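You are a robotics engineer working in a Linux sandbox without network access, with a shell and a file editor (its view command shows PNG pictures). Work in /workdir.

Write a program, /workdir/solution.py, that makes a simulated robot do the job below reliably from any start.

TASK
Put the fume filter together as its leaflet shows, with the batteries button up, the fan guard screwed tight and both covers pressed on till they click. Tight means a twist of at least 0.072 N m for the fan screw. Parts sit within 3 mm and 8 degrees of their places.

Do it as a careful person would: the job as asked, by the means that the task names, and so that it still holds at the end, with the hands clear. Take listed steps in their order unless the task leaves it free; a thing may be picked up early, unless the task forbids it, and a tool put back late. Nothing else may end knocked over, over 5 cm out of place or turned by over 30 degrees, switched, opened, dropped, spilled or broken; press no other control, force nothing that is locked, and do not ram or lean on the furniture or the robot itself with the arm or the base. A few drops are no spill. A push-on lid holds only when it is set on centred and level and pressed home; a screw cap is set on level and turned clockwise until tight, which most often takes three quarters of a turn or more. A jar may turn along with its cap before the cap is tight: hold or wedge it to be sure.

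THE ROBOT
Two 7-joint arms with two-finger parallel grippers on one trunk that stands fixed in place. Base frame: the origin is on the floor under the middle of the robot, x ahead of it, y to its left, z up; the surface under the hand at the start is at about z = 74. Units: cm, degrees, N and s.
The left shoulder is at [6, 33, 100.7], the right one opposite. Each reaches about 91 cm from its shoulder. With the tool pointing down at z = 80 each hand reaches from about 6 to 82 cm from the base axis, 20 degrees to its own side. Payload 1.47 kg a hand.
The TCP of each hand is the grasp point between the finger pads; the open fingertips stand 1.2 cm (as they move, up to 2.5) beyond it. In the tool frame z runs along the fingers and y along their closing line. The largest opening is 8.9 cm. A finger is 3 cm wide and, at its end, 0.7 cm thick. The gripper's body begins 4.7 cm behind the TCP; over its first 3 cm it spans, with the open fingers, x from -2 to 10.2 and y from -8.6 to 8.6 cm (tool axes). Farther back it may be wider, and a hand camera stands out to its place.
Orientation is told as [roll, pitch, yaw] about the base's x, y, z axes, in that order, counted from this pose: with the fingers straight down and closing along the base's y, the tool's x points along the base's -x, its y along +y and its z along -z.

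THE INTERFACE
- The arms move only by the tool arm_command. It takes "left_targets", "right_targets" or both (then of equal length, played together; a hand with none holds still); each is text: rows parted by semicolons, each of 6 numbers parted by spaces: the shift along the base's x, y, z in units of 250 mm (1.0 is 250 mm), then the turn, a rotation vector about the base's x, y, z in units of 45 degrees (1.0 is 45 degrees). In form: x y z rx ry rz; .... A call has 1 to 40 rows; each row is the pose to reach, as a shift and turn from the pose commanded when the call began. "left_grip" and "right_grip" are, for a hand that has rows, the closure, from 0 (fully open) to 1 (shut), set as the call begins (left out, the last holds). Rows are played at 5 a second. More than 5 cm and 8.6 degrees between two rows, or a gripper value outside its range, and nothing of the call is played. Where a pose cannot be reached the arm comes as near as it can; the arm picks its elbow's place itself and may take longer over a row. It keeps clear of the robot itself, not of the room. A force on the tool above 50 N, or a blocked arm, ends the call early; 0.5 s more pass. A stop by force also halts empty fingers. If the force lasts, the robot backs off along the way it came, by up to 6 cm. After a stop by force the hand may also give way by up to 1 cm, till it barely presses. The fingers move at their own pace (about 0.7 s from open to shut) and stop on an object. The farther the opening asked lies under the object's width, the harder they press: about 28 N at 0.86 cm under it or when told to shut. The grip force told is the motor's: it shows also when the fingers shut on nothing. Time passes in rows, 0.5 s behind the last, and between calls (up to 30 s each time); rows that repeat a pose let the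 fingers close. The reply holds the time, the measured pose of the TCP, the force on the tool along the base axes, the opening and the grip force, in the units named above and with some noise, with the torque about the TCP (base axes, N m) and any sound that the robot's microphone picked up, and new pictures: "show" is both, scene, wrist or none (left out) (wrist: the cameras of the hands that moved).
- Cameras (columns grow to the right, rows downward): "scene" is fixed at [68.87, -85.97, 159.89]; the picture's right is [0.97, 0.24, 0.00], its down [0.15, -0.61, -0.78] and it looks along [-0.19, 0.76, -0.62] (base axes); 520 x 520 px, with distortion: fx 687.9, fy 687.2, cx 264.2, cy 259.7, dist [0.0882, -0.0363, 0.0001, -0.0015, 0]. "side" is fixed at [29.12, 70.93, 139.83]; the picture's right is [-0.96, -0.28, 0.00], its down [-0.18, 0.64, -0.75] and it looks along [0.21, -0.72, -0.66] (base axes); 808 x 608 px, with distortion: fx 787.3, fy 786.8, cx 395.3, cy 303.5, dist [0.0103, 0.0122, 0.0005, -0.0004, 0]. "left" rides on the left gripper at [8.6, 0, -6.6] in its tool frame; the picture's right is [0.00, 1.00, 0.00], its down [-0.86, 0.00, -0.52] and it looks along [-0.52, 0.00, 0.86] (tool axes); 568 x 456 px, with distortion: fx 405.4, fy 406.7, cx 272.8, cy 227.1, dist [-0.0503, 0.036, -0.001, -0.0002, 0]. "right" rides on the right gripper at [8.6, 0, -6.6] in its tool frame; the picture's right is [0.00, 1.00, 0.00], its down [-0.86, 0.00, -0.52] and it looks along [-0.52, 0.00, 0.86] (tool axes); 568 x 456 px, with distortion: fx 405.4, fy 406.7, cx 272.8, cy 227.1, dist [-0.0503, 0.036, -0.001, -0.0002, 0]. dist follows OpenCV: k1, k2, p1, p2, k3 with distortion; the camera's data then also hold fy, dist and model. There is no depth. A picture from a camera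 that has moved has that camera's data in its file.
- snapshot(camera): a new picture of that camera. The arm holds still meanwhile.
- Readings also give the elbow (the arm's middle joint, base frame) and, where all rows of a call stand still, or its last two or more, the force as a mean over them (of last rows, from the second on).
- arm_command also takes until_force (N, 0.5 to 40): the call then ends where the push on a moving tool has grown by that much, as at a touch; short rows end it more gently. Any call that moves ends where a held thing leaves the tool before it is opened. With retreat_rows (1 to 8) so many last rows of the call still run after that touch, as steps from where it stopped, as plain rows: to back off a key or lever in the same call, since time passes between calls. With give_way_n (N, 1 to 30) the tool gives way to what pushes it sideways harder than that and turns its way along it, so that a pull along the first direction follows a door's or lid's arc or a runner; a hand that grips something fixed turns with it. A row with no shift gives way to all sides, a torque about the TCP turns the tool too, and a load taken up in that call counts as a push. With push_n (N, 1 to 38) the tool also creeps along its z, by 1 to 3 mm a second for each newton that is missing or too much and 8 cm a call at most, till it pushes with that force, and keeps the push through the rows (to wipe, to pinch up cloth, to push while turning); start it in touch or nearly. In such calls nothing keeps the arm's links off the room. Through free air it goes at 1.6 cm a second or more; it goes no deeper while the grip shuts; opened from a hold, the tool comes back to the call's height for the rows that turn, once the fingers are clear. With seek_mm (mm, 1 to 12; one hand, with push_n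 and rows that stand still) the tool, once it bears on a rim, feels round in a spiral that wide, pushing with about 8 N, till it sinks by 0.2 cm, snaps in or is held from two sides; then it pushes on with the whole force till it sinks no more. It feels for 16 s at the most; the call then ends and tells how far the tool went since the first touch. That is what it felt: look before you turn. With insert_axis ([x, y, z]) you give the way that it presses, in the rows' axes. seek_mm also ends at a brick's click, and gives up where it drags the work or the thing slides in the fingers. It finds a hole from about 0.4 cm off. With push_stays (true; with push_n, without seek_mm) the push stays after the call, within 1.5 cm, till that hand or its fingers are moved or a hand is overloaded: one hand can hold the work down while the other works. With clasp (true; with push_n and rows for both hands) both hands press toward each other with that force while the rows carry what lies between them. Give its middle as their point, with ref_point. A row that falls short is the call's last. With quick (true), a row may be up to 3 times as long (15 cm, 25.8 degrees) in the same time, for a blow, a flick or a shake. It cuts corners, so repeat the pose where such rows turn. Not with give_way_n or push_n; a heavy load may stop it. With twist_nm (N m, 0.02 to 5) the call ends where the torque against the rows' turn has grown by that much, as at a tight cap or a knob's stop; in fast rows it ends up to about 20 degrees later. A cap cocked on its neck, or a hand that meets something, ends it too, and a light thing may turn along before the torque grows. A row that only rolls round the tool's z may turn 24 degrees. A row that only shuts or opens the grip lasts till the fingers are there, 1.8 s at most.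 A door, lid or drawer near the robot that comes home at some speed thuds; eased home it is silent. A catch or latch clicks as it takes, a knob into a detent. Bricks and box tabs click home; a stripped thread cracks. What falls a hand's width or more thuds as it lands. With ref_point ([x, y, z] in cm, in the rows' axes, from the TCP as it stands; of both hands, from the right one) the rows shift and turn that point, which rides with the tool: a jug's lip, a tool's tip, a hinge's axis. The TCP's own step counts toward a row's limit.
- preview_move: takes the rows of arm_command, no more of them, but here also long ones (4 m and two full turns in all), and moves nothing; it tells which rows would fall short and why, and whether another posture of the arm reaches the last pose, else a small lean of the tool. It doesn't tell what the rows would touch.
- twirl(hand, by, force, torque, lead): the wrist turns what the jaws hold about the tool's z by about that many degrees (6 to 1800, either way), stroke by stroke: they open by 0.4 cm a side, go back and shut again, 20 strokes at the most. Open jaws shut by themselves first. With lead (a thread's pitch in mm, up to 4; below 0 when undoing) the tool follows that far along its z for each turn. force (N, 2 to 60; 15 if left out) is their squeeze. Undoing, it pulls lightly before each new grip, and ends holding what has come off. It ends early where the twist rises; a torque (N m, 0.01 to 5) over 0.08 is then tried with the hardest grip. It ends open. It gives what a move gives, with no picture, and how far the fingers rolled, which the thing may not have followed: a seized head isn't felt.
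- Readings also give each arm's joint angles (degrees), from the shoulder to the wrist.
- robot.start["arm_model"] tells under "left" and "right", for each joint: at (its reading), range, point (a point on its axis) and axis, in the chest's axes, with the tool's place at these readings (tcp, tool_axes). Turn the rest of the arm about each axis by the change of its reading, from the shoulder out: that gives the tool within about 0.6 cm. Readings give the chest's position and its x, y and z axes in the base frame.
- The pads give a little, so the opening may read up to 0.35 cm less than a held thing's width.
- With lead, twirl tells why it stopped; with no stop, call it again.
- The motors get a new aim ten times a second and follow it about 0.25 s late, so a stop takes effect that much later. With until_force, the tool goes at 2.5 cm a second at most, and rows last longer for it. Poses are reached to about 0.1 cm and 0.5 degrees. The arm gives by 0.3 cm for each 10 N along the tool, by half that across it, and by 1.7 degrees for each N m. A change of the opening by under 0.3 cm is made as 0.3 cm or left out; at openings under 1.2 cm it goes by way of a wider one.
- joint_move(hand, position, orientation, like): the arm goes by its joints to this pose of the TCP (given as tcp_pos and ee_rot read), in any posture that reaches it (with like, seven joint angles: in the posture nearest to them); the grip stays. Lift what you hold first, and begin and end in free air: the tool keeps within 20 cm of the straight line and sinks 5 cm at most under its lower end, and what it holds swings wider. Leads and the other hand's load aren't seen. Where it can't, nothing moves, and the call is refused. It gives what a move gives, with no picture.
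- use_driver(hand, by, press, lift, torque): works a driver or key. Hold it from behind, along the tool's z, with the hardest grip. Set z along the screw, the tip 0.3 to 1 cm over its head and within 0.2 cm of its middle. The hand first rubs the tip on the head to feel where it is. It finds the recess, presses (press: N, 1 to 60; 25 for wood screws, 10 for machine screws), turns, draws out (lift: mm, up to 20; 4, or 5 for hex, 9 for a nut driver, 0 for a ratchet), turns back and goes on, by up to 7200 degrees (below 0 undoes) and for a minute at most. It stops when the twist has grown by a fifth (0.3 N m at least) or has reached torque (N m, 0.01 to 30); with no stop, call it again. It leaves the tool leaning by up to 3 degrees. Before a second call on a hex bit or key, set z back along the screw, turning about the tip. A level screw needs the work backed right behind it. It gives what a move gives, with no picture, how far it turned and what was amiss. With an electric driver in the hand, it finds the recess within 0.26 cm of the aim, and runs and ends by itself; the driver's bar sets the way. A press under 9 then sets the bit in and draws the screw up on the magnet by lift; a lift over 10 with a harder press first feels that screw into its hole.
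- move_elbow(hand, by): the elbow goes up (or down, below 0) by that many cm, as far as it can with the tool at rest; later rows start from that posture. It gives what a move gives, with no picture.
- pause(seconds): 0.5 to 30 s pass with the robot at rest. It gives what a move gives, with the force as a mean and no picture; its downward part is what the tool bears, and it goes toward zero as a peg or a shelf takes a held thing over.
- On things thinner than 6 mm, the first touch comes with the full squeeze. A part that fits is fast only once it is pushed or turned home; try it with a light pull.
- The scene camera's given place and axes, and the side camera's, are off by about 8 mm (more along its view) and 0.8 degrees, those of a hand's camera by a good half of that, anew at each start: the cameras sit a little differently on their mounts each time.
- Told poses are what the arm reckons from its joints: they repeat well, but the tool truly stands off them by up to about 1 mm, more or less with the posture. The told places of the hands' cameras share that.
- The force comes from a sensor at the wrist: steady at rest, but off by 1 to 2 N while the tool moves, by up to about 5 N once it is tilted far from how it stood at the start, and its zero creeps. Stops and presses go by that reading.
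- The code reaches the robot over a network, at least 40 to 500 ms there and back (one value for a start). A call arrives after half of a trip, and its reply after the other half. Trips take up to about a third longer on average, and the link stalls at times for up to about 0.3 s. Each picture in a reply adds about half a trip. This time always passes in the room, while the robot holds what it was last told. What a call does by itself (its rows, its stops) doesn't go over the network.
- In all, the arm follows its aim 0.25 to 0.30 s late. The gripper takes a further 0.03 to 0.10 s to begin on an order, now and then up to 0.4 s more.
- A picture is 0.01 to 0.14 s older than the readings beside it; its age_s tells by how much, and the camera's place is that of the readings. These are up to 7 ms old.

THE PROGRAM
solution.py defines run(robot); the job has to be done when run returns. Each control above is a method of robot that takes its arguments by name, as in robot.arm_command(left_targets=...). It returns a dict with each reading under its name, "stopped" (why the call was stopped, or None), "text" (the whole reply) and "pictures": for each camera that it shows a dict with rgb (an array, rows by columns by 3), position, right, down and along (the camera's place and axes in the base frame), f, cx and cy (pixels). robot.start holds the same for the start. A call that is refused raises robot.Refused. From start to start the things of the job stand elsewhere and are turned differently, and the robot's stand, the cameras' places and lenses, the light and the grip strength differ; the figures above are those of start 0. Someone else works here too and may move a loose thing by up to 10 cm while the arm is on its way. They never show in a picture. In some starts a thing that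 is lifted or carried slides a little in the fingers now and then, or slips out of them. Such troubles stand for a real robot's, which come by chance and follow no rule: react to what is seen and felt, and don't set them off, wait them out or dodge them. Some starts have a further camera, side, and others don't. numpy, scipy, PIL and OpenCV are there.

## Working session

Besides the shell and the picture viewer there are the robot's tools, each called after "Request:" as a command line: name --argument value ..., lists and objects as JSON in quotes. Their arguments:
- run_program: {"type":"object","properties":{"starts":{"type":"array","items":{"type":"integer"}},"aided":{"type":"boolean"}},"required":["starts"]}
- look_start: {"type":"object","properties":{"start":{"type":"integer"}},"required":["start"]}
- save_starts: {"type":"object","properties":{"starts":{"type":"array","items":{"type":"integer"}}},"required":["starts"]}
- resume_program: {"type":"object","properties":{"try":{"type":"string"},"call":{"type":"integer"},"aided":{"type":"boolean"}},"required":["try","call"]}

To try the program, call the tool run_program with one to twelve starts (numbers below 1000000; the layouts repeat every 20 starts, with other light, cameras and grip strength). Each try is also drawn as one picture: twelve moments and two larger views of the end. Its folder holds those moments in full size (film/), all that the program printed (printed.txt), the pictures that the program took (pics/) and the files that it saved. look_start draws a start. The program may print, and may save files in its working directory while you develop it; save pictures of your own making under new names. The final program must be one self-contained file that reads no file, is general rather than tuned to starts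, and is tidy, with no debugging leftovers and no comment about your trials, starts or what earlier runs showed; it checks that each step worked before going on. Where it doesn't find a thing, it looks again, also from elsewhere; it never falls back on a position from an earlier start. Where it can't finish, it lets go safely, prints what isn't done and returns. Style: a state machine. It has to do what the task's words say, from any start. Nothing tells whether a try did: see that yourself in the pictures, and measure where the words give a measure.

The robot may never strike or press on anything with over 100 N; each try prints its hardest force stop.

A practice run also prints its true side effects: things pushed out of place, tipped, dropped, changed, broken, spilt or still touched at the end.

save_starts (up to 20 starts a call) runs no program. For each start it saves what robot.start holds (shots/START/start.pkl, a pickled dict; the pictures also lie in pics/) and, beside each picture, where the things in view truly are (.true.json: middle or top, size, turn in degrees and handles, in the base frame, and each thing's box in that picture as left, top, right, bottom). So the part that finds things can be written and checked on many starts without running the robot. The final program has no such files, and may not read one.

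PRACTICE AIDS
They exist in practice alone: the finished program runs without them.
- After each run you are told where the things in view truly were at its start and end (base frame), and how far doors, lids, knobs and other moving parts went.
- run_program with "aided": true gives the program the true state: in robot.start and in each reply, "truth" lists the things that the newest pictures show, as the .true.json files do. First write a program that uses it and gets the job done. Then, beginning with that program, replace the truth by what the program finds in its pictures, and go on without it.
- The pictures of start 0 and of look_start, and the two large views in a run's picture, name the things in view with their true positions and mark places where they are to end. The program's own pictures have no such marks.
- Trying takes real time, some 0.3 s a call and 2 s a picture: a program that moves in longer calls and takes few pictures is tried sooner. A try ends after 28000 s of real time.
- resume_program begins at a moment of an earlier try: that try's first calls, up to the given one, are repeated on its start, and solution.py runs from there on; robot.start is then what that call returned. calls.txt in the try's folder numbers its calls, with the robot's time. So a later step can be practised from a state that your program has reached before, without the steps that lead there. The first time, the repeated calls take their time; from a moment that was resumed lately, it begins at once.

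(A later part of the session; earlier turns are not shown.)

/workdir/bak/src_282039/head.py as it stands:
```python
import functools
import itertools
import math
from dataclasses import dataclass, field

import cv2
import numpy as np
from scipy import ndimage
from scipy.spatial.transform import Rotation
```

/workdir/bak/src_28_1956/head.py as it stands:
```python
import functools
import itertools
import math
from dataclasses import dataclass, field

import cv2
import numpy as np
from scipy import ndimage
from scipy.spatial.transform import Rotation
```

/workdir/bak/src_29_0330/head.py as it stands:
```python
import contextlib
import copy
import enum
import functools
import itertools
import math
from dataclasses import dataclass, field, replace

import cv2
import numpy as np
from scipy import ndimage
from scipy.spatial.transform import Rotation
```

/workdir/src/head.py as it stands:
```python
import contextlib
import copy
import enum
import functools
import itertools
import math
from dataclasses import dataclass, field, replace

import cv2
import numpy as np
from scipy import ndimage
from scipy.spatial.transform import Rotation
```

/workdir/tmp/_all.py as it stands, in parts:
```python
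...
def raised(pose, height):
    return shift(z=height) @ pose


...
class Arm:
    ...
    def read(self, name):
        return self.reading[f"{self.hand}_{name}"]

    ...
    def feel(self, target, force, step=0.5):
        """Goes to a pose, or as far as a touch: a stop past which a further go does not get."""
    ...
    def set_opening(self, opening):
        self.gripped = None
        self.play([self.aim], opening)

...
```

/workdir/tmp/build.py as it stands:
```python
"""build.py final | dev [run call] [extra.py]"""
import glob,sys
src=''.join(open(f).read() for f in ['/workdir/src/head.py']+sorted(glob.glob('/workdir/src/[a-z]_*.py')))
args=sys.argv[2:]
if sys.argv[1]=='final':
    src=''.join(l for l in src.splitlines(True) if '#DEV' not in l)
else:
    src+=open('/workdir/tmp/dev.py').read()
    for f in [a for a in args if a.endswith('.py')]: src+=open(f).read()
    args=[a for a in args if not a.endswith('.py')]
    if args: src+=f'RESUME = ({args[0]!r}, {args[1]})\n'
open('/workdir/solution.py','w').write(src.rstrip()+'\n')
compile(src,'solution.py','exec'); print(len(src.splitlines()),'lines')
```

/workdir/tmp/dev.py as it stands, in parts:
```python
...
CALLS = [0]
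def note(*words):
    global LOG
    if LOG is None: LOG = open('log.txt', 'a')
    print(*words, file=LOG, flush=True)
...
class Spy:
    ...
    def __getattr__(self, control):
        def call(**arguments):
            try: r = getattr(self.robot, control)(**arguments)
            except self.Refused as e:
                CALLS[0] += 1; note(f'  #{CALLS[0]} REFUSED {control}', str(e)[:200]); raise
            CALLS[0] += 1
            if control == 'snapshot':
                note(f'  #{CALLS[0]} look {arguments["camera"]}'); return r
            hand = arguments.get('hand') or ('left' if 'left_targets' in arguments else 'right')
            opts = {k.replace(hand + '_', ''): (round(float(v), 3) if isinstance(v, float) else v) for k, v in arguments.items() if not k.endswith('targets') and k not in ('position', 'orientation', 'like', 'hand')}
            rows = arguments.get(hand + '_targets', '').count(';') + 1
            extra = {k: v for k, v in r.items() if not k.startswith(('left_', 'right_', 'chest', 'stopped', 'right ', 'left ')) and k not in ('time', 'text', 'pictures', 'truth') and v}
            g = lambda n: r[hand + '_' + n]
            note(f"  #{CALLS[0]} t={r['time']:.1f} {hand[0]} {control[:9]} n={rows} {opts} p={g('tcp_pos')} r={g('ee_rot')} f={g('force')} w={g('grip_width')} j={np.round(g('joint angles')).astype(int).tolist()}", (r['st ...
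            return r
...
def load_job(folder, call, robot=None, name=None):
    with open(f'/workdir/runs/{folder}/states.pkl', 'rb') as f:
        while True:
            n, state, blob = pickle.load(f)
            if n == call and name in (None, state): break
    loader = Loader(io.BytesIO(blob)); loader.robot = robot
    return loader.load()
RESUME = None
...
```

```bash
cd /workdir; grep -E "^  #(29[0-9]|30[0-9]|31[0-9]) " runs/032_start30/log.txt | cut -c1-260; cat tmp/slides.py; cat tmp/lib.py | head -60
```

```text
  #290 t=456.3 r arm_comma n=1 {'grip': 0.696} p=[44.01, -7.42, 84.94] r=[0.0, 10.0, -179.9] f=[0.5, -0.6, 0.0] w=2.69 j=[34, 3, 1, 137, -11, 32, 44]  
  #291 t=458.1 r joint_mov n=1 {} p=[40.5, -7.23, 84.59] r=[15.7, 28.1, 179.6] f=[0.5, -1.4, 0.6] w=2.69 j=[43, 3, 5, 139, -50, 43, 92]  
  #292 t=460.1 r joint_mov n=1 {} p=[36.98, -6.97, 84.25] r=[-0.1, 56.0, 175.8] f=[0.9, -1.2, 0.7] w=2.69 j=[49, -2, 10, 155, -96, 48, 147]  
  #293 look right
  #294 t=464.4 r arm_comma n=9 {'until_force': 4} p=[42.36, -7.36, 78.08] r=[0.0, 56.0, 175.7] f=[0.7, -0.9, 0.6] w=2.69 j=[44, 15, 7, 146, -112, 48, 158]  
  #295 look right
  #296 t=465.7 r arm_comma n=1 {} p=[42.34, -7.44, 77.96] r=[0.0, 56.0, 177.3] f=[0.8, -1.1, 1.1] w=2.69 j=[44, 15, 6, 147, -114, 48, 159]  
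  #297 t=466.6 r arm_comma n=1 {} p=[42.26, -7.43, 77.87] r=[0.0, 56.0, 178.8] f=[0.8, -1.0, 0.7] w=2.69 j=[44, 15, 6, 147, -117, 47, 160]  
  #298 t=468.2 r arm_comma n=4 {'until_force': 2} p=[42.25, -7.43, 77.54] r=[-0.1, 56.0, 178.8] f=[0.9, -1.1, 0.9] w=2.69 j=[44, 15, 6, 147, -117, 48, 160]  row 4 (right hand): the force on the tool changed by as much as was asked 
  #299 t=469.3 r arm_comma n=2 {'until_force': 2} p=[42.25, -7.43, 77.54] r=[-0.1, 56.0, 178.8] f=[0.7, -1.0, 1.1] w=2.69 j=[44, 15, 6, 147, -117, 48, 160]  row 2 (right hand): the force on the tool changed by as much as was asked 
  #300 t=470.6 r arm_comma n=1 {'grip': 1.0} p=[42.25, -7.43, 77.54] r=[0.0, 56.0, 178.8] f=[1.0, -1.0, 0.7] w=0.89 j=[44, 15, 6, 147, -117, 48, 160]  
  #301 t=471.7 r arm_comma n=2 {} p=[42.28, -7.47, 80.53] r=[0.0, 55.9, 178.8] f=[0.9, -1.5, 0.9] w=0.89 j=[43, 9, 6, 149, -114, 45, 155]  
  #302 t=478.1 r arm_comma n=28 {} p=[61.35, -13.16, 87.55] r=[-0.3, -28.0, 179.6] f=[0.1, -0.7, 0.1] w=0.89 j=[8, 61, 21, 41, -7, 107, 23]  
  #303 look right
  #304 t=480.0 r arm_comma n=3 {'until_force': 5} p=[61.33, -13.16, 85.07] r=[-0.2, -28.0, 179.5] f=[0.1, -1.1, 0.3] w=0.89 j=[8, 60, 20, 45, -7, 102, 23]  
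  #305 look right
  #306 t=481.6 r arm_comma n=1 {} p=[61.27, -13.25, 84.74] r=[-0.1, -28.0, 179.0] f=[0.0, -1.0, 0.5] w=0.89 j=[7, 60, 20, 47, -7, 102, 23]  
  #307 t=482.5 r arm_comma n=1 {} p=[61.15, -13.13, 84.61] r=[-0.2, -28.0, 179.0] f=[-0.2, -1.0, 0.2] w=0.89 j=[7, 60, 20, 47, -7, 101, 23]  
  #308 t=483.4 r arm_comma n=1 {} p=[61.18, -13.3, 84.29] r=[-0.2, -27.9, 178.4] f=[0.3, -0.7, 0.0] w=0.89 j=[7, 59, 20, 48, -7, 100, 24]  
  #309 t=485.8 r arm_comma n=9 {'until_force': 2} p=[61.15, -13.3, 83.76] r=[-0.2, -28.0, 178.5] f=[0.0, -0.9, 0.1] w=0.89 j=[7, 60, 20, 49, -7, 99, 24]  
  #310 t=486.9 r arm_comma n=2 {'until_force': 2} p=[61.17, -13.26, 83.44] r=[-0.2, -28.0, 178.5] f=[0.2, -0.6, -0.1] w=0.89 j=[7, 60, 20, 49, -7, 99, 24]  
  #311 t=490.0 r arm_comma n=12 {'until_force': 1.5} p=[61.12, -13.27, 82.8] r=[-0.2, -28.0, 178.5] f=[0.5, -0.9, 0.1] w=0.89 j=[7, 60, 20, 50, -7, 98, 24]  
  #312 t=490.9 r arm_comma n=1 {'grip': 0.798} p=[61.23, -13.33, 82.94] r=[-0.3, -27.8, 178.5] f=[0.2, -0.4, 0.0] w=1.75 j=[7, 60, 20, 50, -7, 98, 23]  row 1 (right hand): the force on the tool passed its limit at 50 N (the readings are from after the stop) {'
  #313 t=492.2 r arm_comma n=3 {} p=[61.22, -13.31, 87.8] r=[-0.3, -27.9, 178.6] f=[-0.3, -0.8, -0.3] w=1.15 j=[8, 59, 20, 43, -6, 106, 24]  {'stops so far': '1, the hardest at 50 N'}
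  #314 look right
  #315 t=494.6 r arm_comma n=1 {'grip': 0.0} p=[61.23, -13.31, 87.84] r=[-0.3, -27.9, 178.6] f=[0.1, -0.6, 0.0] w=8.88 j=[8, 59, 20, 43, -6, 106, 24]  {'stops so far': '1, the hardest at 50 N'}
  #316 t=499.1 r joint_mov n=1 {} p=[57.85, -13.22, 90.71] r=[-0.1, 0.1, 0.0] f=[0.5, -0.5, 0.4] w=8.88 j=[20, 19, 1, 102, 0, 59, -159]  {'stops so far': '1, the hardest at 50 N'}
  #317 look right
  #318 t=502.0 r joint_mov n=1 {} p=[59.12, -12.0, 90.75] r=[-0.2, 0.1, -90.2] f=[0.1, -0.6, 0.4] w=8.88 j=[21, 22, 1, 98, 0, 60, -68]  {'stops so far': '1, the hardest at 50 N'}
  #319 look right
import glob,re,numpy as np,sys
RIM={'battery':3.6,'yellow filter':3.6,'carbon cartridge':3.6,'fan':0.4,'fan guard':0.57,'blue cover':0.38,'green cover':0.38,'screw':0.73,'screwdriver':3}
for f in sorted(glob.glob('/workdir/runs/0[23]*/log.txt')):
    if f[14:17]<'022': continue
    L=open(f).read().splitlines(); state=''; hand=''; n=0; tot=0; out=[]
    for i,l in enumerate(L):
        if l.startswith('=='): state=l.split()[1]; call=l.split()[2]; first=True
        m=re.match(r'  #\d+ t=\S+ (\w)',l)
        if m: hand=m.group(1)
        m=re.match(r'hold ([a-z ]+) \[(.*)\] (\S+) (\S+)',l)
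        if m and first:
            first=False; tot+=1
            v=np.array(m.group(2).split(),float); firm,slid=float(m.group(3)),float(m.group(4))
            if abs(v[0])>0.13 or abs(v[2])>0.12 or abs(v[4])>2 or max(firm,slid)<0.35:
                low=next((x for x in L[i:i+40] if x.startswith('lowered [')),'[0 0 9]')
                z=float(low[low.index('[')+1:-1].split()[2]) - (RIM[m.group(1)] if state=='FIT' else 0)
                out.append(f'   {call} {state[:3]} {hand} {m.group(1)[:12]:12} x {v[0]:5.2f} z {v[2]:5.2f} ry {v[4]:5.1f} ({firm} {slid}) stop {z:5.2f}')
    if tot: print(f[14:-8],len(out),'of',tot); print('\n'.join(out)) if out else 0
import glob,sys,pickle,json,os
_src=''.join(open(f).read() for f in ['/workdir/src/head.py']+sorted(glob.glob('/workdir/src/[a-z]_*.py')))
_src+=open('/workdir/tmp/dev.py').read()+'\ndef note(*a): VERBOSE[0] and print(*a)\ndef show(*a): pass\nVERBOSE=[False]\n'
open('/workdir/tmp/_all.py','w').write(_src)
from _all import *
from mont import mont
np.set_printoptions(precision=3,suppress=True,linewidth=200)
def tool_of(r,h):
    T=shift(*r[h+'_tcp_pos']); T[:3,:3]=Rotation.from_euler('xyz',r[h+'_ee_rot'],degrees=True).as_matrix()@DOWN[:3,:3]; return T
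def bgr(v): return np.ascontiguousarray(v.rgb[...,::-1]).astype(np.uint8)
def load_views(run,mounts=None,width=OPEN):
    mounts=mounts if mounts is not None else {h:Mount() for h in HANDS}
    out=[]
    for f in sorted(glob.glob(f'/workdir/runs/{run}/pics/*.png'),key=lambda f:(int(os.path.basename(f).split('_')[0]),f)):
        n,h=os.path.basename(f)[:-4].split('_')
        if h not in HANDS or int(n)==0: continue
        p=json.load(open(f[:-4]+'.json')); p['rgb']=cv2.imread(f)[...,::-1]
        v=View(p,width,mounts[h]); v.hand=h; v.name=f'{n}{h[0]}'; out.append(v)
    return out
SHORT={'blue cartridge cover':'blue cover','carbon cartridge':'carbon','fan guard':'guard','fan screw':'screw','filter fan':'fan','fume filter housing':'H','fume filter parts board':'B','green battery':'battery','green battery cover':'green cover','stubby screwdriver':'driver','yellow dust filter':'yellow','fume filter leaflet':'L'}
def truth(start):
    T={}
    for f in glob.glob(f'/workdir/shots/{start%20}/pics/*.true.json'):
        for t in json.load(open(f))['things']:
            if t['name'] in SHORT: T[(t['name'],tuple(t['centre']))]=dict(t,kind=SHORT[t['name']])
    return list(T.values())
def calibrated(run):
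    cal=pickle.load(open('/workdir/tmp/cal2.pkl','rb'))
    return load_views(run,{h:Mount(*cal[run,h][:2]) for h in HANDS}),{h:cal[run,h][2] for h in HANDS}
def draw(v,edges,pose,im=None,S=1,col=(0,0,255),screens=Boxes()):
    im=cv2.resize(bgr(v),None,fx=S,fy=S,interpolation=cv2.INTER_CUBIC) if im is None else im
    m=find_marks(v,edges,pose,2,screens)
    for q in (v.project(place(pose,m.points))+.5)*S-.5: cv2.circle(im,tuple((q*16).astype(int)),12,col,-1,16,4)
    return im
def crop(im,c,r):
    return cv2.getRectSubPix(im,(2*r,2*r),(float(c[0]),float(c[1])))
def gamma(im,g=.7): return (255*(im/255.)**g).astype(np.uint8)
KIND={'driver':DRIVER,'battery':BATTERY,'yellow':FILTER,'carbon':CARTRIDGE,'fan':FAN,'guard':GUARD,'blue cover':BLUE_COVER,'green cover':GREEN_COVER,'screw':SCREW}
def world_of(st,rng=np.random.default_rng(0)):
    T=truth(st); w=World(); H=[t for t in T if t['kind']=='H'][0]['centre']
    w.housing=shift(H[0],H[1],78.5)@turn(Z,-90); w.leaflet=w.housing@shift(0,14.0,TABLE_TOP)@turn(X,62)
    for t in T:
        if t['kind'] in KIND and 'size' in t and t['kind']!='driver':
            k=KIND[t['kind']]; P=shift(*t['centre'])@turn(Z,t['yaw'])
            if k is SCREW: P=shift(*t['centre'][:2],75.25)@turn(Z,rng.uniform(0,360))@turn(Y,83)
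            elif k is BATTERY and t['tilt']>5: P=shift(*t['centre'])@turn(Z,0 if t['tilt']<80 else 180)@turn(Y,t['tilt'])
            elif k is CARTRIDGE and t['tilt']>5: P=P@turn(Y,t['tilt'])
            elif t['tilt']>5:
                c=place(inverse(w.housing),t['centre']); out=w.housing[:3,:3]@(X if abs(c[0])-33>c[1]-11 else Y)
                P=shift(*t['centre'])@turn(np.cross(Z,out),t['tilt'])@turn(Z,t['yaw'])
            w.parts.append(Part(k,P))
    return w

def state(path):
    H,active,housing,leaflet,parts,arms,calls=pickle.load(open('/workdir/runs/'+path,'rb'))
    return H,{h:Mount(c,t) for h,(c,t,_) in arms.items()},parts

def surveyed(st):
    run=os.path.basename(glob.glob(f'/workdir/runs/02[01]_start{st}')[0])
    H,out=pickle.load(open(f'/workdir/runs/{run}/cal.pkl','rb'))
```

```bash
cd /workdir; grep -E "^  #(312) " runs/032_start30/log.txt | cut -c250-600; sed -n 305,316p runs/032_start30/calls.txt | cut -c1-400; python3 tmp/ov.py 150 1.4 032_start30:303-321:raw,hold,guard; python3 tmp/slides.py
```

```text
he stop) {'stops so far': '1, the hardest at 50 N'}
305 480.2 s snapshot
306 481.6 s arm_command
307 482.5 s arm_command
308 483.4 s arm_command
309 485.8 s arm_command
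310 486.9 s arm_command
311 490.0 s arm_command
312 490.9 s arm_command
313 492.2 s arm_command
314 492.4 s snapshot
315 494.6 s arm_command
316 499.1 s joint_move
022_start0 2 of 9
   @106 FIT r battery      x  0.43 z -0.05 ry  10.3 (0.33 0.5) stop  5.40
   @141 SET r battery      x -0.23 z -0.18 ry -10.4 (0.37 0.72) stop  9.00
022_start13 0 of 7
022_start4 2 of 11
   @316 SET l battery      x -0.11 z -0.22 ry  -9.4 (0.19 0.91) stop  9.00
   @401 SET l battery      x -0.34 z  0.20 ry  -7.3 (0.47 0.63) stop  9.00
022_start9 6 of 18
   @169 FIT l battery      x -0.16 z  0.11 ry  -0.4 (0.51 0.75) stop  5.40
   @247 FIT l fan          x -0.14 z  0.03 ry  -0.1 (0.65 0.69) stop  8.60
   @292 FIT l screw        x  0.01 z  0.11 ry   3.5 (0.56 0.75) stop  8.27
   @306 SET l screw        x -0.56 z  0.39 ry -13.1 (0.31 0.57) stop  9.00
   @333 FIT l screw        x -0.12 z  0.18 ry  -8.3 (0.48 0.86) stop  8.27
   @393 FIT r screw        x -0.08 z -0.01 ry  -9.6 (0.67 0.85) stop  8.27
023_start20 0 of 1
023_start24 3 of 29
   @330 FIT l screwdriver  x -0.06 z -0.15 ry   0.3 (0.4 0.55) stop -1.49
   @569 DRI r screwdriver  x  0.16 z  0.89 ry  -0.4 (0.16 0.46) stop  1.28
   @578 FIT r screwdriver  x -0.37 z  0.54 ry  -0.2 (0.44 0.6) stop -1.72
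023_start33 0 of 7
024_start21 3 of 18
   @446 SET l screw        x  0.01 z  0.00 ry  -0.0 (0.16 0.16) stop  0.04
   @573 FIT r screwdriver  x -0.17 z -0.11 ry  -5.4 (0.46 0.64) stop -1.41
   @623 FIT l green cover  x -0.47 z  0.27 ry  -1.9 (0.73 0.94) stop -0.52
024_start25 3 of 15
   @106 FIT l battery      x -0.14 z  0.24 ry   1.2 (0.46 0.62) stop -0.33
   @225 FIT l carbon cartr x  0.16 z -0.03 ry  -1.1 (0.72 0.95) stop -3.52
   @299 SET r screw        x -0.02 z -0.02 ry  -0.0 (0.32 0.32) stop -0.02
024_start34 4 of 11
   @118 SET r battery      x -0.51 z  0.60 ry   2.5 (0.52 0.69) stop -0.26
   @146 FIT l battery      x -0.14 z -0.00 ry  -0.3 (0.78 0.85) stop -3.63
   @168 SET l battery      x -0.23 z  0.13 ry   1.2 (0.47 0.71) stop  0.09
   @198 SET l battery      x  0.10 z  0.01 ry  -5.6 (0.55 0.78) stop  0.11
024_start36 2 of 19
   @271 FIT l fan          x -0.19 z  0.04 ry  -0.2 (0.74 0.74) stop -0.05
   @399 FIT r screw        x  0.01 z  0.02 ry  -0.0 (0.29 0.29) stop  8.27
024_start42 3 of 6
   @100 FIT l battery      x -0.15 z  0.25 ry   0.2 (0.6 0.77) stop -0.20
   @191 FIT r carbon cartr x -0.22 z  0.01 ry  -0.1 (0.67 0.81) stop -3.62
   @214 FIT l fan          x -0.15 z  0.03 ry  -0.2 (0.51 0.54) stop -0.48
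024_start53 1 of 14
   @420 FIT r screwdriver  x -0.08 z -0.00 ry   0.0 (0.22 0.33) stop  6.00
028_start25 1 of 2
   @509 FIT l green cover  x -0.28 z  0.26 ry  -1.8 (0.68 0.94) stop -0.24
029_start25 0 of 1
030_start25 0 of 1
031_start22 1 of 8
   @269 FIT r fan guard    x -0.00 z  0.18 ry  -0.3 (0.7 0.86) stop -0.06
031_start23 11 of 22
   @376 DRI r screwdriver  x -0.01 z -0.00 ry  -0.2 (0.33 0.34) stop  9.00
   @400 DRI r screwdriver  x -0.03 z  0.00 ry  -0.1 (0.22 0.33) stop  9.00
   @408 FIT r screwdriver  x -0.00 z -0.00 ry  -0.3 (0.27 0.32) stop  6.00
   @413 DRI r screwdriver  x  0.02 z  0.00 ry  -0.2 (0.21 0.34) stop  9.00
   @421 FIT r screwdriver  x -0.04 z -0.00 ry  -0.1 (0.26 0.33) stop  6.00
   @426 DRI r screwdriver  x  0.02 z  0.00 ry  -0.2 (0.22 0.32) stop  9.00
   @434 FIT r screwdriver  x  0.00 z -0.00 ry  -0.3 (0.25 0.34) stop  6.00
   @439 DRI r screwdriver  x -0.01 z  0.01 ry  -0.3 (0.23 0.33) stop  9.00
   @447 FIT r screwdriver  x  0.00 z  0.00 ry  -0.2 (0.23 0.32) stop  6.00
   @452 DRI r screwdriver  x  0.00 z  0.00 ry  -0.3 (0.25 0.33) stop  9.00
   @460 FIT r screwdriver  x  0.01 z  0.00 ry  -0.3 (0.27 0.34) stop  6.00
031_start26 1 of 2
   @120 SET r battery      x -0.00 z  0.28 ry  -0.2 (0.49 0.78) stop -0.12
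031_start27 1 of 14
   @193 FIT l carbon cartr x  0.00 z  0.47 ry  -0.8 (0.51 0.89) stop -0.05
032_start28 0 of 9
032_start29 4 of 12
   @148 FIT l battery      x -0.00 z -0.23 ry  -3.8 (0.21 0.63) stop  0.15
   @172 FIT l yellow filte x -0.01 z -0.30 ry  -0.9 (0.32 0.7) stop -2.94
   @291 FIT r fan guard    x -0.04 z  0.46 ry   0.1 (0.18 0.77) stop -0.04
   @465 FIT l screwdriver  x  0.02 z -0.00 ry  -0.1 (0.14 0.28) stop -0.18
032_start30 0 of 9
032_start31 1 of 10
   @330 SET r screw        x  0.01 z -0.00 ry  -0.0 (0.31 0.31) stop  0.02
032_start32 4 of 13
   @190 FIT l carbon cartr x  0.15 z  0.02 ry  -0.5 (0.79 0.66) stop -0.02
   @216 FIT r fan          x -0.14 z  0.04 ry   0.2 (0.56 0.34) stop -0.04
   @325 SET l screw        x -0.05 z -0.01 ry   0.0 (0.22 0.22) stop  0.05
   @475 FIT r screwdriver  x -0.00 z  0.19 ry   7.4 (0.38 0.8) stop  0.14
032_start35 2 of 10
   @203 FIT r fan          x -0.16 z -0.03 ry   0.1 (0.65 0.55) stop -0.47
   @255 SET l screw        x  0.08 z  0.01 ry  -0.0 (0.2 0.2) stop  0.08
032_start37 14 of 26
   @130 FIT l battery      x  0.00 z -0.34 ry  -2.1 (0.29 0.59) stop  0.35
   @159 SET l battery      x -0.00 z -0.25 ry   2.2 (0.38 0.54) stop  0.24
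   @185 FIT l battery      x -0.00 z -0.18 ry  -1.2 (0.33 0.66) stop  0.12
   @209 FIT l yellow filte x -0.01 z -0.27 ry  -1.7 (0.37 0.72) stop  0.33
   @247 FIT l carbon cartr x -0.01 z -0.20 ry  -1.1 (0.36 0.92) stop  0.19
   @300 SET l carbon cartr x -0.00 z -0.10 ry  -5.5 (0.32 0.51) stop  0.16
   @348 FIT r fan          x -0.00 z  0.41 ry  -0.4 (0.11 0.7) stop -0.09
   @403 FIT l fan guard    x -0.01 z -0.20 ry   1.7 (0.4 0.55) stop  0.19
   @485 SET r screw        x -0.02 z -0.00 ry  -0.0 (0.29 0.29) stop  0.01
   @556 DRI l screwdriver  x  0.00 z -0.66 ry  -1.9 (0.22 0.54) stop  9.00
   @607 FIT l screwdriver  x -0.01 z -0.03 ry  -4.5 (0.43 0.58) stop  0.36
   @636 FIT l screwdriver  x -0.05 z -0.12 ry   2.0 (0.32 0.64) stop  0.18
   @724 FIT l blue cover   x -0.00 z -0.28 ry   1.1 (0.18 0.5) stop  2.28
   @836 FIT l blue cover   x -0.00 z -0.33 ry   0.8 (0.16 0.57) stop  2.24
032_start38 2 of 7
   @102 FIT l battery      x -0.00 z -0.18 ry   5.8 (0.28 0.59) stop  0.15
   @131 SET l battery      x -0.00 z -0.20 ry   5.4 (0.4 0.63) stop  0.35
```

View /workdir/tmp/m.png

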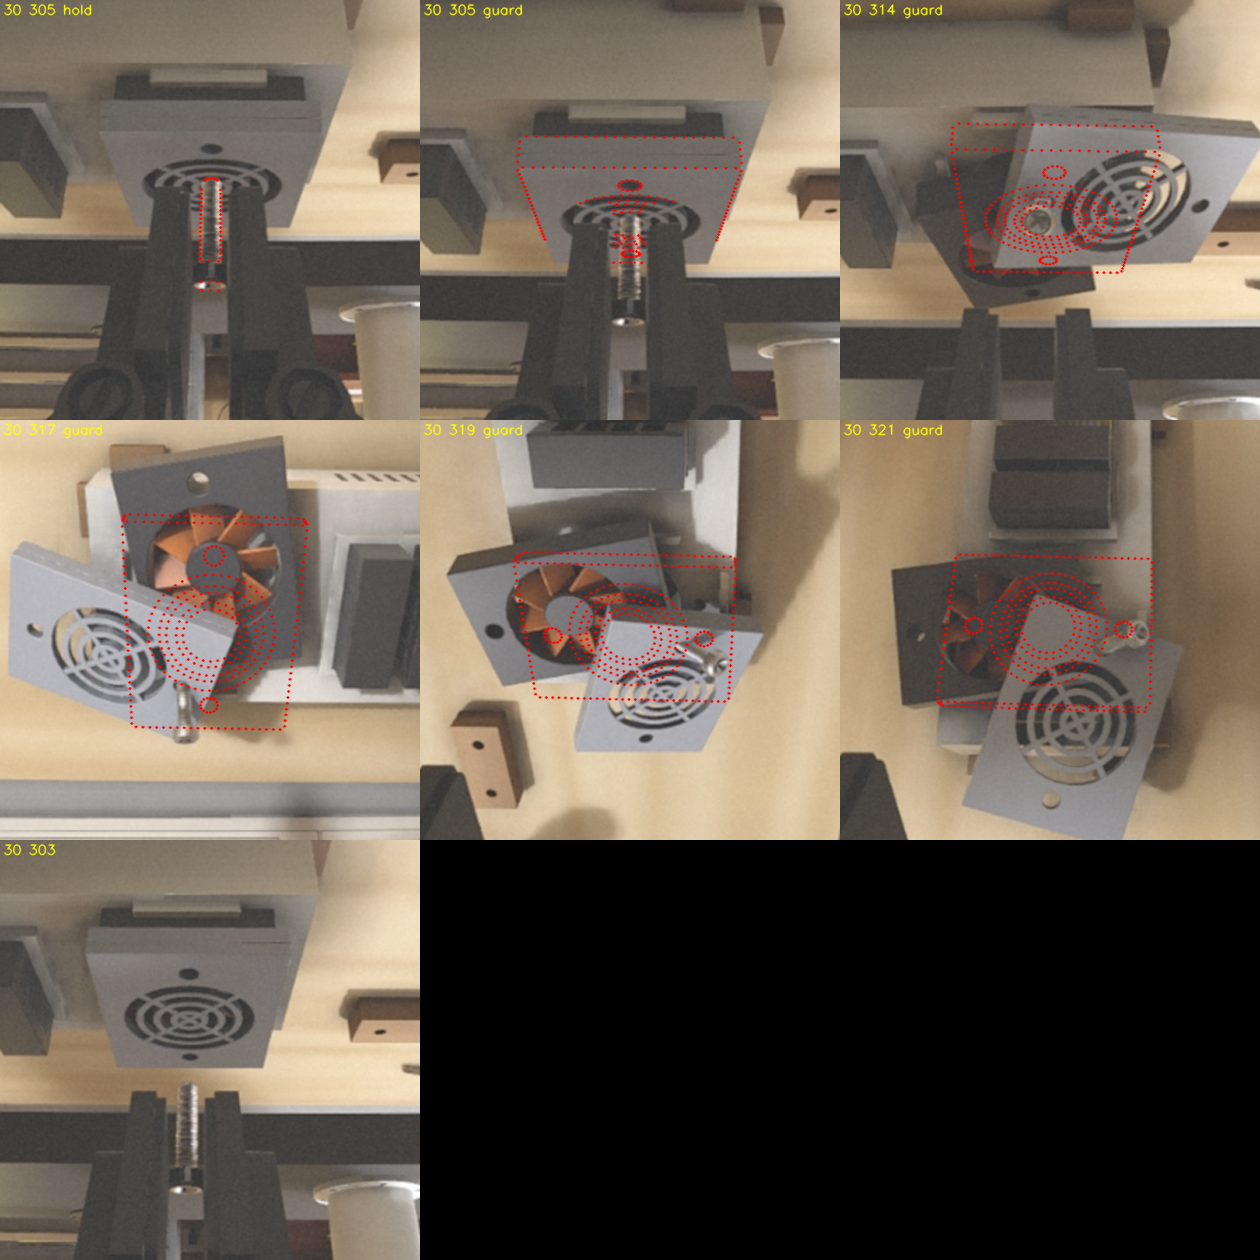

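```bash
cd /workdir; cat > tmp/screws.py <<'E'
import glob,re
for f in sorted(glob.glob('/workdir/runs/0[2-9]*/log.txt')):
    if f[14:17]<'022': continue
    L=open(f).read().splitlines()
    idx=[i for i,l in enumerate(L) if l.startswith('==')]
    for a,b,c in zip(idx,idx[1:],idx[2:]+[len(L)]):
        if L[a].startswith('== FIT') and ' screw ' in L[a]:
            seg=L[a:b]; low=[l.split('[')[1].split()[2] for l in seg if l.startswith('lowered')]
            rel=[l for l in seg if "'grip'" in l]
            nxt=L[b:c]
            print(f[14:-8],L[a].split()[2],'low',','.join(low),'pecks',sum(l.startswith('peck') for l in seg),'|',L[b].split()[1],[l[:50] for l in seg+nxt if l.startswith('TROUBLE')], 'STOP' if any('limit' in l for l in seg) else '', re.findall(r"'heard': '([^']*)'",' '.join(seg+nxt)))
E
python3 tmp/screws.py
```

```text
Traceback (most recent call last):
  File "/workdir/tmp/screws.py", line 8, in <module>
    seg=L[a:b]; low=[l.split('[')[1].split()[2] for l in seg if l.startswith('lowered')]
                     ~~~~~~~~~~~~^^^
IndexError: list index out of range
```

```bash
cd /workdir; sed -i "s/l.startswith('lowered')/l.startswith('lowered [')/" tmp/screws.py; python3 tmp/screws.py
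```

```text
022_start9 @292 low  pecks 0 | RECOVER ['TROUBLE the part has slid too far in the fingers']  []
022_start9 @333 low  pecks 0 | CHECK ['TROUBLE the part is not in its seat']  []
022_start9 @393 low  pecks 0 | CHECK []  []
023_start24 @237 low -0.14 pecks 0 | CHECK []  []
023_start24 @292 low -0.04 pecks 0 | CHECK []  []
024_start21 @352 low 0.07 pecks 0 | CHECK []  []
024_start21 @480 low 0.84,0.82,-0.04 pecks 2 | CHECK []  []
024_start25 @334 low 0.06 pecks 0 | CHECK []  []
024_start25 @392 low 0.83,0.8,0.12 pecks 2 | CHECK []  []
024_start34 @368 low 0.82,0.83,0.07 pecks 2 | CHECK []  []
024_start36 @359 low 0.05 pecks 0 | CHECK ['TROUBLE the part is not seen in its seat']  []
024_start36 @399 low  pecks 0 | RECOVER ['TROUBLE the part is not seen in the fingers']  []
024_start36 @463 low 0.16 pecks 0 | CHECK ['TROUBLE the part is not seen in its seat']  []
024_start53 @331 low 0.09 pecks 0 | CHECK ['TROUBLE the part is not seen in its seat']  []
024_start53 @363 low 0.84,0.84,0.03 pecks 2 | CHECK []  []
031_start22 @334 low  pecks 0 | RECOVER ['TROUBLE the part has left the fingers']  []
031_start23 @267 low 0.86,0.87,0.11,0.02 pecks 2 | CHECK []  []
031_start23 @340 low 0.88,0.87,0.12,0.06 pecks 2 | CHECK []  []
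031_start27 @270 low 0.05,0.01 pecks 0 | CHECK []  []
031_start27 @330 low 0.04,-0.07 pecks 0 | CHECK []  []
032_start29 @321 low 0.83,0.88,0.5,0.15,0.1 pecks 3 | CHECK []  []
032_start29 @400 low 0.15,0.04 pecks 0 | CHECK []  []
032_start30 @301 low 0.09,0.05 pecks 0 | CHECK ['TROUBLE the part is not seen in its seat'] STOP []
032_start31 @301 low 0.09,0.46 pecks 0 | CHECK []  []
032_start31 @363 low 0.77,0.77,0.09,0.05 pecks 2 | CHECK []  []
032_start32 @287 low 0.81,0.83,0.13,-0.01 pecks 2 | CHECK []  []
032_start32 @358 low 0.02,0.08 pecks 0 | CHECK []  []
032_start35 @288 low  pecks 0 | RECOVER ['TROUBLE the guard is not seen in its seat']  []
032_start37 @448 low 0.4,0.81,0.15,0.01 pecks 2 | CHECK []  []
032_start37 @519 low 0.83,0.81,0.12,0.01 pecks 2 | CHECK []  []
```

```bash
cd /workdir; python3 - <<'E'
import re
s=open('tmp/dev.py').read()
s=s.replace("""                note(f'  #{CALLS[0]} look {arguments["camera"]}'); return r
""","""                if r.get('truth'):
                    with open('truth.pkl', 'ab') as f: pickle.dump((CALLS[0], r['truth']), f)
                note(f'  #{CALLS[0]} look {arguments["camera"]}'); return r
""")
open('tmp/dev.py','w').write(s)
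E
cat > tmp/x_rel.py <<'E'

def tell(robot, hand):
    r = robot.snapshot(camera=hand)
    for t in r['truth']:
        if any(k in t['name'] for k in ('fan', 'housing')): print(t)
def run(robot):
    robot = Spy(robot); CALLS[0] = RESUME[1]
    job = load_job(RESUME[0], 301, robot)
    arm = job.rig.arm; arm.reading = robot.start; arm.commanded = arm.told; arm.gripped = None
    tell(robot, 'right')
    arm.set_opening(1.8); print(arm.reading['text'][-400:])
    tell(robot, 'right')
E
python3 tmp/build.py dev 032_start30 311 tmp/x_rel.py
```

```text
2510 lines
```

Request:
resume_program --try "032_start30" --call 311 --aided true

```text
start 30: the program ran to its end; ended at 492 s after 3 calls; force stops 0; side effects: none; picture: runs/033_start30/film.png
truly, at the start (base frame, cm): green battery middle [40.8, -13.7, 77.5], turned 9.0 degrees; green battery middle [37.5, -2.6, 77.5], turned -9.0 degrees; yellow dust filter middle [50.5, 19.0, 77.5], turned -90.0 degrees; carbon cartridge middle [37.5, 3.2, 77.5], turned -99.0 degrees; carbon cartridge middle [41.3, -6.6, 77.5], turned 160.0 degrees; filter fan middle [39.9, -21.0, 75.6], turned 28.0 degrees; fan guard middle [55.1, -40.4, 75.3], turned -16.0 degrees; fan screw middle [41.1, -27.0, 75.2], turned 148.0 degrees; fan screw middle [66.5, -21.1, 75.2], turned 52.0 degrees; green battery cover middle [45.6, 8.0, 76.1], turned -142.0 degrees; blue cartridge cover middle [56.7, 8.8, 76.1], turned -96.0 degrees; stubby screwdriver middle [47.0, -33.6, 79.7], turned 95.0 degrees; fume filter housing middle [56.5, -7.5, 76.9], turned -90.0 degrees; fume filter parts board middle [51.0, -7.5, 75.9], turned -90.0 degrees; folded teal t-shirt middle [52.6, 44.1, 76.9], turned -89.0 degrees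; fume filter leaflet middle [79.7, -6.3, 87.3], turned -89.0 degrees
truly, at the end (base frame, cm): green battery middle [57.7, -0.2, 77.9], turned 6.0 degrees; green battery middle [55.3, -0.1, 77.9], turned 54.0 degrees; yellow dust filter middle [56.6, -3.2, 77.9], turned -90.0 degrees; carbon cartridge middle [56.5, -5.0, 77.9], turned -90.0 degrees; carbon cartridge middle [56.5, -7.2, 77.9], turned 90.0 degrees; filter fan middle [56.5, -13.1, 79.2], turned -91.0 degrees; fan guard middle [56.5, -13.1, 79.8], turned -91.0 degrees; fan screw middle [41.1, -27.0, 75.2], turned 148.0 degrees; fan screw middle [59.2, -13.0, 79.7], turned -24.0 degrees; green battery cover middle [45.6, 8.0, 76.1], turned -142.0 degrees; blue cartridge cover middle [56.7, 8.8, 76.1], turned -96.0 degrees; fume filter housing middle [56.5, -7.5, 76.9], turned -90.0 degrees; fume filter parts board middle [51.0, -7.5, 75.9], turned -90.0 degrees; fume filter leaflet middle [79.7, -6.3, 87.3], turned -89.0 degrees; stubby screwdriver middle [47.0, -33.7, 79.7], turned 95.0 degrees; folded teal t-shirt middle [52.6, 44.1, 76.9], turned -89.0 degrees
{'name': 'filter fan', 'centre': [56.5, -13.0, 79.2], 'size': [5.0, 6.8, 1.4], 'yaw': -91.0, 'tilt': 0, 'foot_top_z': [78.5, 79.9]}
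{'name': 'fan guard', 'centre': [56.4, -13.1, 79.8], 'size': [5.6, 7.4, 0.9], 'yaw': -91.0, 'tilt': 0, 'foot_top_z': [79.4, 80.3]}
{'name': 'fan screw', 'centre': [41.1, -27.0, 75.2], 'size': [0.9, 0.9, 2.6], 'yaw': 148.0, 'tilt': 83, 'foot_top_z': [74.5, 75.9]}
{'name': 'fan screw', 'centre': [59.1, -13.2, 80.2], 'size': [0.9, 0.9, 2.6], 'yaw': -16.0, 'tilt': 0, 'foot_top_z': [78.9, 81.5]}
{'name': 'fume filter housing', 'centre': [56.5, -7.5, 76.9], 'size': [18.4, 8.0, 4.0], 'yaw': -90.0, 'tilt': 0, 'foot_top_z': [74.9, 78.9]}
4, -1.1, 0.2]
right_mean force: [0.39, -1.02, 0.19]
right_wrist_torque: [0.13, 0.04, -0.08]
right_grip_width: 1.75
right_finger_force: 0.1
right_joint angles: [6.8, 59.8, 20.3, 50.2, -6.8, 98.0, 23.6]
right_elbow: [33.4, -27.89, 111.21]
right joints allow a turn about the tool's z of: [160.0, -210.0]
chest position: [0.0, 0.01, 100.7]
chest axes: [[1.0, 0.0, 0.0], [0.0, 1.0, 0.0], [0.0, 0.0, 1.0]]
{'name': 'filter fan', 'centre': [56.5, -13.1, 79.2], 'size': [5.0, 6.8, 1.4], 'yaw': -91.0, 'tilt': 0, 'foot_top_z': [78.5, 79.9]}
{'name': 'fan guard', 'centre': [56.5, -13.1, 79.8], 'size': [5.6, 7.4, 0.9], 'yaw': -91.0, 'tilt': 0, 'foot_top_z': [79.4, 80.3]}
{'name': 'fan screw', 'centre': [41.1, -27.0, 75.2], 'size': [0.9, 0.9, 2.6], 'yaw': 148.0, 'tilt': 83, 'foot_top_z': [74.5, 75.9]}
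{'name': 'fan screw', 'centre': [59.2, -13.0, 79.7], 'size': [0.9, 0.9, 2.6], 'yaw': -24.0, 'tilt': 0, 'foot_top_z': [78.4, 81.0]}
{'name': 'fume filter housing', 'centre': [56.5, -7.5, 76.9], 'size': [18.4, 8.0, 4.0], 'yaw': -90.0, 'tilt': 0, 'foot_top_z': [74.9, 78.9]}
```

```bash
cd /workdir; cat > tmp/x_rel.py <<'E'

def tell(robot, arm, label):
    r = robot.snapshot(camera='right')
    out = [f"{t['name'][-5:]} {t['centre']} y{t['yaw']:.0f} t{t['tilt']}" for t in r['truth'] if any(k in t['name'] for k in ('fan', 'housing')) and t['centre'][0] > 45]
    print(label, arm.read('tcp_pos'), arm.read('force'), arm.width, arm.reading['stopped'] and arm.reading['stopped'][20:70], arm.reading.get('heard') or '', '|', '; '.join(out))
def run(robot):
    robot = Spy(robot); CALLS[0] = RESUME[1]
    job = load_job(RESUME[0], 301, robot)
    arm = job.rig.arm; arm.reading = robot.start; arm.commanded = arm.told; arm.gripped = None
    start = arm.aim
    for k in range(4):
        arm.feel(raised(start, -0.15 * (k + 1)), 1.5, 0.06); tell(robot, arm, f'down{k}')
    low = arm.aim
    arm.set_opening(1.8); tell(robot, arm, 'open')
    arm.set_opening(0); tell(robot, arm, 'shut')
    arm.feel(raised(low, 0.6), 4, 0.2); tell(robot, arm, 'lift')
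E
python3 tmp/build.py dev 032_start30 311 tmp/x_rel.py
```

```text
2514 lines
```

Request:
resume_program --try "032_start30" --call 311 --aided true

```text
start 30: the program ran to its end; ended at 504 s after 17 calls; force stops 0; side effects: none; picture: runs/034_start30/film.png
truly, at the start (base frame, cm): green battery middle [40.8, -13.7, 77.5], turned 9.0 degrees; green battery middle [37.5, -2.6, 77.5], turned -9.0 degrees; yellow dust filter middle [50.5, 19.0, 77.5], turned -90.0 degrees; carbon cartridge middle [37.5, 3.2, 77.5], turned -99.0 degrees; carbon cartridge middle [41.3, -6.6, 77.5], turned 160.0 degrees; filter fan middle [39.9, -21.0, 75.6], turned 28.0 degrees; fan guard middle [55.1, -40.4, 75.3], turned -16.0 degrees; fan screw middle [41.1, -27.0, 75.2], turned 148.0 degrees; fan screw middle [66.5, -21.1, 75.2], turned 52.0 degrees; green battery cover middle [45.6, 8.0, 76.1], turned -142.0 degrees; blue cartridge cover middle [56.7, 8.8, 76.1], turned -96.0 degrees; stubby screwdriver middle [47.0, -33.6, 79.7], turned 95.0 degrees; fume filter housing middle [56.5, -7.5, 76.9], turned -90.0 degrees; fume filter parts board middle [51.0, -7.5, 75.9], turned -90.0 degrees; folded teal t-shirt middle [52.6, 44.1, 76.9], turned -89.0 degrees; fume filter leaflet middle [79.7, -6.3, 87.3], turned -89.0 degrees
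truly, at the end (base frame, cm): green battery middle [57.6, -0.2, 77.9], turned 8.0 degrees; green battery middle [55.2, -0.1, 77.9], turned 56.0 degrees; yellow dust filter middle [56.4, -3.2, 77.9], turned -90.0 degrees; carbon cartridge middle [56.4, -5.0, 77.9], turned -90.0 degrees; carbon cartridge middle [56.5, -7.2, 77.9], turned 90.0 degrees; filter fan middle [56.4, -13.0, 79.2], turned -90.0 degrees; fan guard middle [56.3, -13.1, 79.8], turned -90.0 degrees; fan screw middle [41.0, -27.0, 75.2], turned 148.0 degrees; fan screw middle [59.1, -13.0, 79.7], turned -46.0 degrees; green battery cover middle [45.6, 8.0, 76.1], turned -142.0 degrees; blue cartridge cover middle [56.7, 8.8, 76.1], turned -96.0 degrees; fume filter housing middle [56.4, -7.6, 76.9], turned -90.0 degrees; fume filter parts board middle [51.0, -7.5, 75.9], turned -90.0 degrees; fume filter leaflet middle [79.7, -6.3, 87.3], turned -89.0 degrees; stubby screwdriver middle [47.0, -33.7, 79.7], turned 95.0 degrees; folded teal t-shirt middle [52.6, 44.1, 76.9], turned -89.0 degrees
down0 [61.13, -13.29, 82.69] [0.2, -0.8, 0.3] 0.89 None  | r fan [56.5, -13.0, 79.2] y-91 t0; guard [56.4, -13.1, 79.8] y-91 t0; screw [59.0, -13.2, 80.1] y-16 t0; using [56.5, -7.5, 76.9] y-90 t0
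down1 [61.14, -13.27, 82.56] [0.5, -1.1, 1.4] 0.89 None  | r fan [56.5, -13.0, 79.2] y-91 t0; guard [56.4, -13.1, 79.8] y-91 t0; screw [59.1, -13.2, 80.0] y-16 t0; using [56.5, -7.5, 76.9] y-90 t0
down2 [61.18, -13.28, 82.54] [0.4, -1.0, 0.6] 0.89 ght hand): the force on the tool changed by as muc  | r fan [56.5, -13.0, 79.2] y-91 t0; guard [56.4, -13.1, 79.8] y-91 t0; screw [59.1, -13.2, 80.0] y-16 t0; using [56.5, -7.5, 76.9] y-90 t0
down3 [61.17, -13.24, 82.53] [0.1, -1.1, 0.6] 0.89 ght hand): the force on the tool changed by as muc  | r fan [56.4, -13.0, 79.2] y-91 t0; guard [56.4, -13.1, 79.8] y-91 t0; screw [59.1, -13.1, 80.0] y-16 t0; using [56.5, -7.5, 76.9] y-90 t0
open [61.18, -13.24, 82.55] [0.2, -0.8, 0.5] 1.75 None  | r fan [56.4, -13.0, 79.2] y-90 t0; guard [56.4, -13.1, 79.8] y-90 t0; screw [59.1, -13.1, 79.7] y-44 t0; using [56.4, -7.6, 76.9] y-90 t0
shut [61.31, -13.3, 82.79] [2.3, -0.3, 4.8] 0.0 None  | r fan [56.4, -13.0, 79.2] y-90 t0; guard [56.3, -13.1, 79.8] y-90 t0; screw [59.1, -13.0, 79.7] y-46 t0; using [56.4, -7.6, 76.9] y-90 t0
lift [61.15, -13.29, 83.12] [0.2, -0.5, 0.2] 0.0 None  | r fan [56.4, -13.0, 79.2] y-90 t0; guard [56.3, -13.1, 79.8] y-90 t0; screw [59.1, -13.0, 79.7] y-46 t0; using [56.4, -7.6, 76.9] y-90 t0
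```

```bash
cd /workdir; cat tmp/d3.py; cat tmp/ed.py; grep -v "^  #" runs/032_start37/log.txt | grep -n -A22 "== DRIVE" | cut -c1-330 | head -60
```

```text
from rp import *
VERBOSE[0]=True
T=[]
for name,call,pairs in (('031_start23',376,((378,380),(389,391),(393,395),(397,399))),('031_start27',355,((356,358),(367,369),(378,380)))):
    R=Run(name); job=R.job(call,'DRIVE')
    if '23' in name: job.rig.hold=job.rig.hold@turn(Z,90)
    for a,b in pairs:
        views=[R.view(a,job),R.view(b,job)]; job.arm.reading[job.arm.hand+'_grip_width']=views[1].width
        job.rig.check_hold(views); print('   tip',place(job.rig.hold,DRIVER_TIP*Z))
        T.append(tile(views[1],DRIVER.edges,views[1].tool@job.rig.hold,130,1.6))
ov.grid(T)
def sub(f,a,b,n=1):
    p='/workdir/src/'+f; s=open(p).read(); assert s.count(a)>=1,(f,a); open(p,'w').write(s.replace(a,b,n))
def between(f,a,z,b):
    """replace from the start of a up to (not including) z"""
    p='/workdir/src/'+f; s=open(p).read(); i=s.index(a); j=s.index(z,i+1) if z else len(s); open(p,'w').write(s[:i]+b+s[j:])
259:== DRIVE @556 screwdriver setbacks=0 cpu=79 wall=1689
260-hold screwdriver [ 0.   -0.02 -0.66  0.06 -1.87 -0.07] 0.22 0.54 211
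261-housing [-0.05 -0.03 -0.   -0.    0.   -0.77] 0.83 430
262-guard [-0.01 -0.   -0.03 -0.   -0.08  0.07] 0.91 338
263-hole 0.89
264- tip [5.62 2.84 2.86]
265-topped: the twist has grown tip [5.66 2.84 2.24]
266-hold screwdriver [-0.07 -0.02  0.01 -0.18 -0.46  0.52] 0.41 0.51 212
267-housing [-0.01 -0.02 -0.   -0.    0.   -0.47] 0.78 432
268-guard [-0.02 -0.   -0.04 -0.01 -0.07  0.48] 0.87 338
269-hole 1.05
270- tip [ 5.66 -2.83  2.92]
271-rned: 550.0
272-stopped: the twist has grown tip [ 5.24 -2.52  2.22]
273-== FIT @578 screwdriver setbacks=0 cpu=82 wall=2138
274-hold screwdriver [-0.12  0.01 -0.   -0.02 -0.07 -1.21] 0.46 0.53 210
275-aimed [-0.03 -0.01  3.32 -0.14 -0.1  -0.11]
276-lowered [-0.03 -0.02  3.32 -0.04 -0.08 -0.12]
277-sought [ 0.03 -0.31  1.74 -0.8  -0.77 -0.08] n row 1 (left hand): it sank and bears again, or is held from two sides; the commanded pose is now the measured one
278-lowered [ 0.02 -0.3   1.74 -0.8  -0.77 -0.08]
279-hold screwdriver [-0.03  0.01 -0.    0.12 -0.05 -1.81] 0.45 0.53 202
280-aimed [-0.02 -0.07  3.28  0.17  0.22  0.08]
281-lowered [-0.   -0.17  3.15  0.07  0.2   0.09]
--
286:== DRIVE @607 screwdriver setbacks=1 cpu=82 wall=2225
287-== FIT @607 screwdriver setbacks=1 cpu=82 wall=2225
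288-hold screwdriver [-0.01 -0.02 -0.03  0.11 -4.5  -1.17] 0.43 0.58 210
289-aimed [ 0.04 -0.01  3.36 -0.13  0.16 -0.21]
290-lowered [ 0.02  0.02  3.36 -0.01  0.08 -0.22]
291-sought [-0.74 -0.29  0.32  0.59  0.69 -0.02]  (left hand): it sank and bears again, or is held from two sides; the commanded pose is now the measured one
292-lowered [-0.74 -0.29  0.32  0.49  0.67 -0.  ]
293-hold screwdriver [ 0.01 -0.    0.11  0.21  3.38  0.25] 0.46 0.62 200
294-aimed [ 0.05 -0.03  3.29  0.17 -0.01  0.21]
295-lowered [ 0.   -0.05  3.24  0.28 -0.09  0.1 ]
296-sought [-0.52 -0.4   1.63  0.58  1.08  0.06]  (left hand): it sank and bears again, or is held from two sides; the commanded pose is now the measured one
297-lowered [-0.53 -0.39  1.63  0.5   0.96  0.07]
298-TROUBLE the part does not go in
299-== RECOVER @635 screwdriver setbacks=2 cpu=83 wall=2335
300:== DRIVE @636 screwdriver setbacks=2 cpu=83 wall=2337
301-== FIT @636 screwdriver setbacks=2 cpu=83 wall=2337
302-hold screwdriver [-0.05 -0.   -0.12  0.16  2.04 -2.93] 0.32 0.64 190
303-aimed [-0.06  0.01  3.2   0.27 -0.18  0.05]
304-lowered [-0.08 -0.04  3.18  0.27 -0.18  0.05]
305-sought [ 0.56 -0.31  0.2   0.05 -1.62 -0.14]  (left hand): it sank and bears again, or is held from two sides; the commanded pose is now the measured one
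306-lowered [ 0.55 -0.3   0.2   0.05 -1.62 -0.14]
307-== CHECK @651 screwdriver setbacks=2 cpu=84 wall=2387
308-housing [-0.65  0.    0.    0.   -0.    0.03] 0.58 9
309-seated? [26.75 -9.49  1.14  0.78  2.76 21.4 ] 0.37
310-== PLAN @652 blue cover setbacks=0 cpu=84 wall=2388
311-plan blue cover right FIT tilt 0 w 5.7 7.5 cost 1.3 [-12.31 -14.93  -2.43   0.06   0.06 -44.45] [-2.1  0.   1.2  0.   0.   0. ]
312-== TAKE @652 blue cover setbacks=0 cpu=85 wall=2389
313-sight [-0.01 -0.22 -0.    0.   -0.    0.83] 0.86
314-sight [-0.01 -0.01 -0.02  0.   -0.   -0.07] 0.68
315-at take [-0.05  0.02 -0.04  0.09 -0.11  0.27]
316-== FIT @663 blue cover setbacks=0 cpu=85 wall=2407
317-hold blue cover [-0.11 -0.01  0.03 -0.04  0.57 -0.13] 0.74 0.5 224
318-housing [ 0.81 -0.03 -0.   -0.    0.   -0.37] 0.42 137
319-aimed [-0.04  0.03  2.27  0.01 -0.22  0.08]
320-lowered [-0.04  0.04  2.26  0.01 -0.22  0.08]
321-sought [ 0.12 -0.14  2.26 -0.09 -0.42 -0.92] 
```

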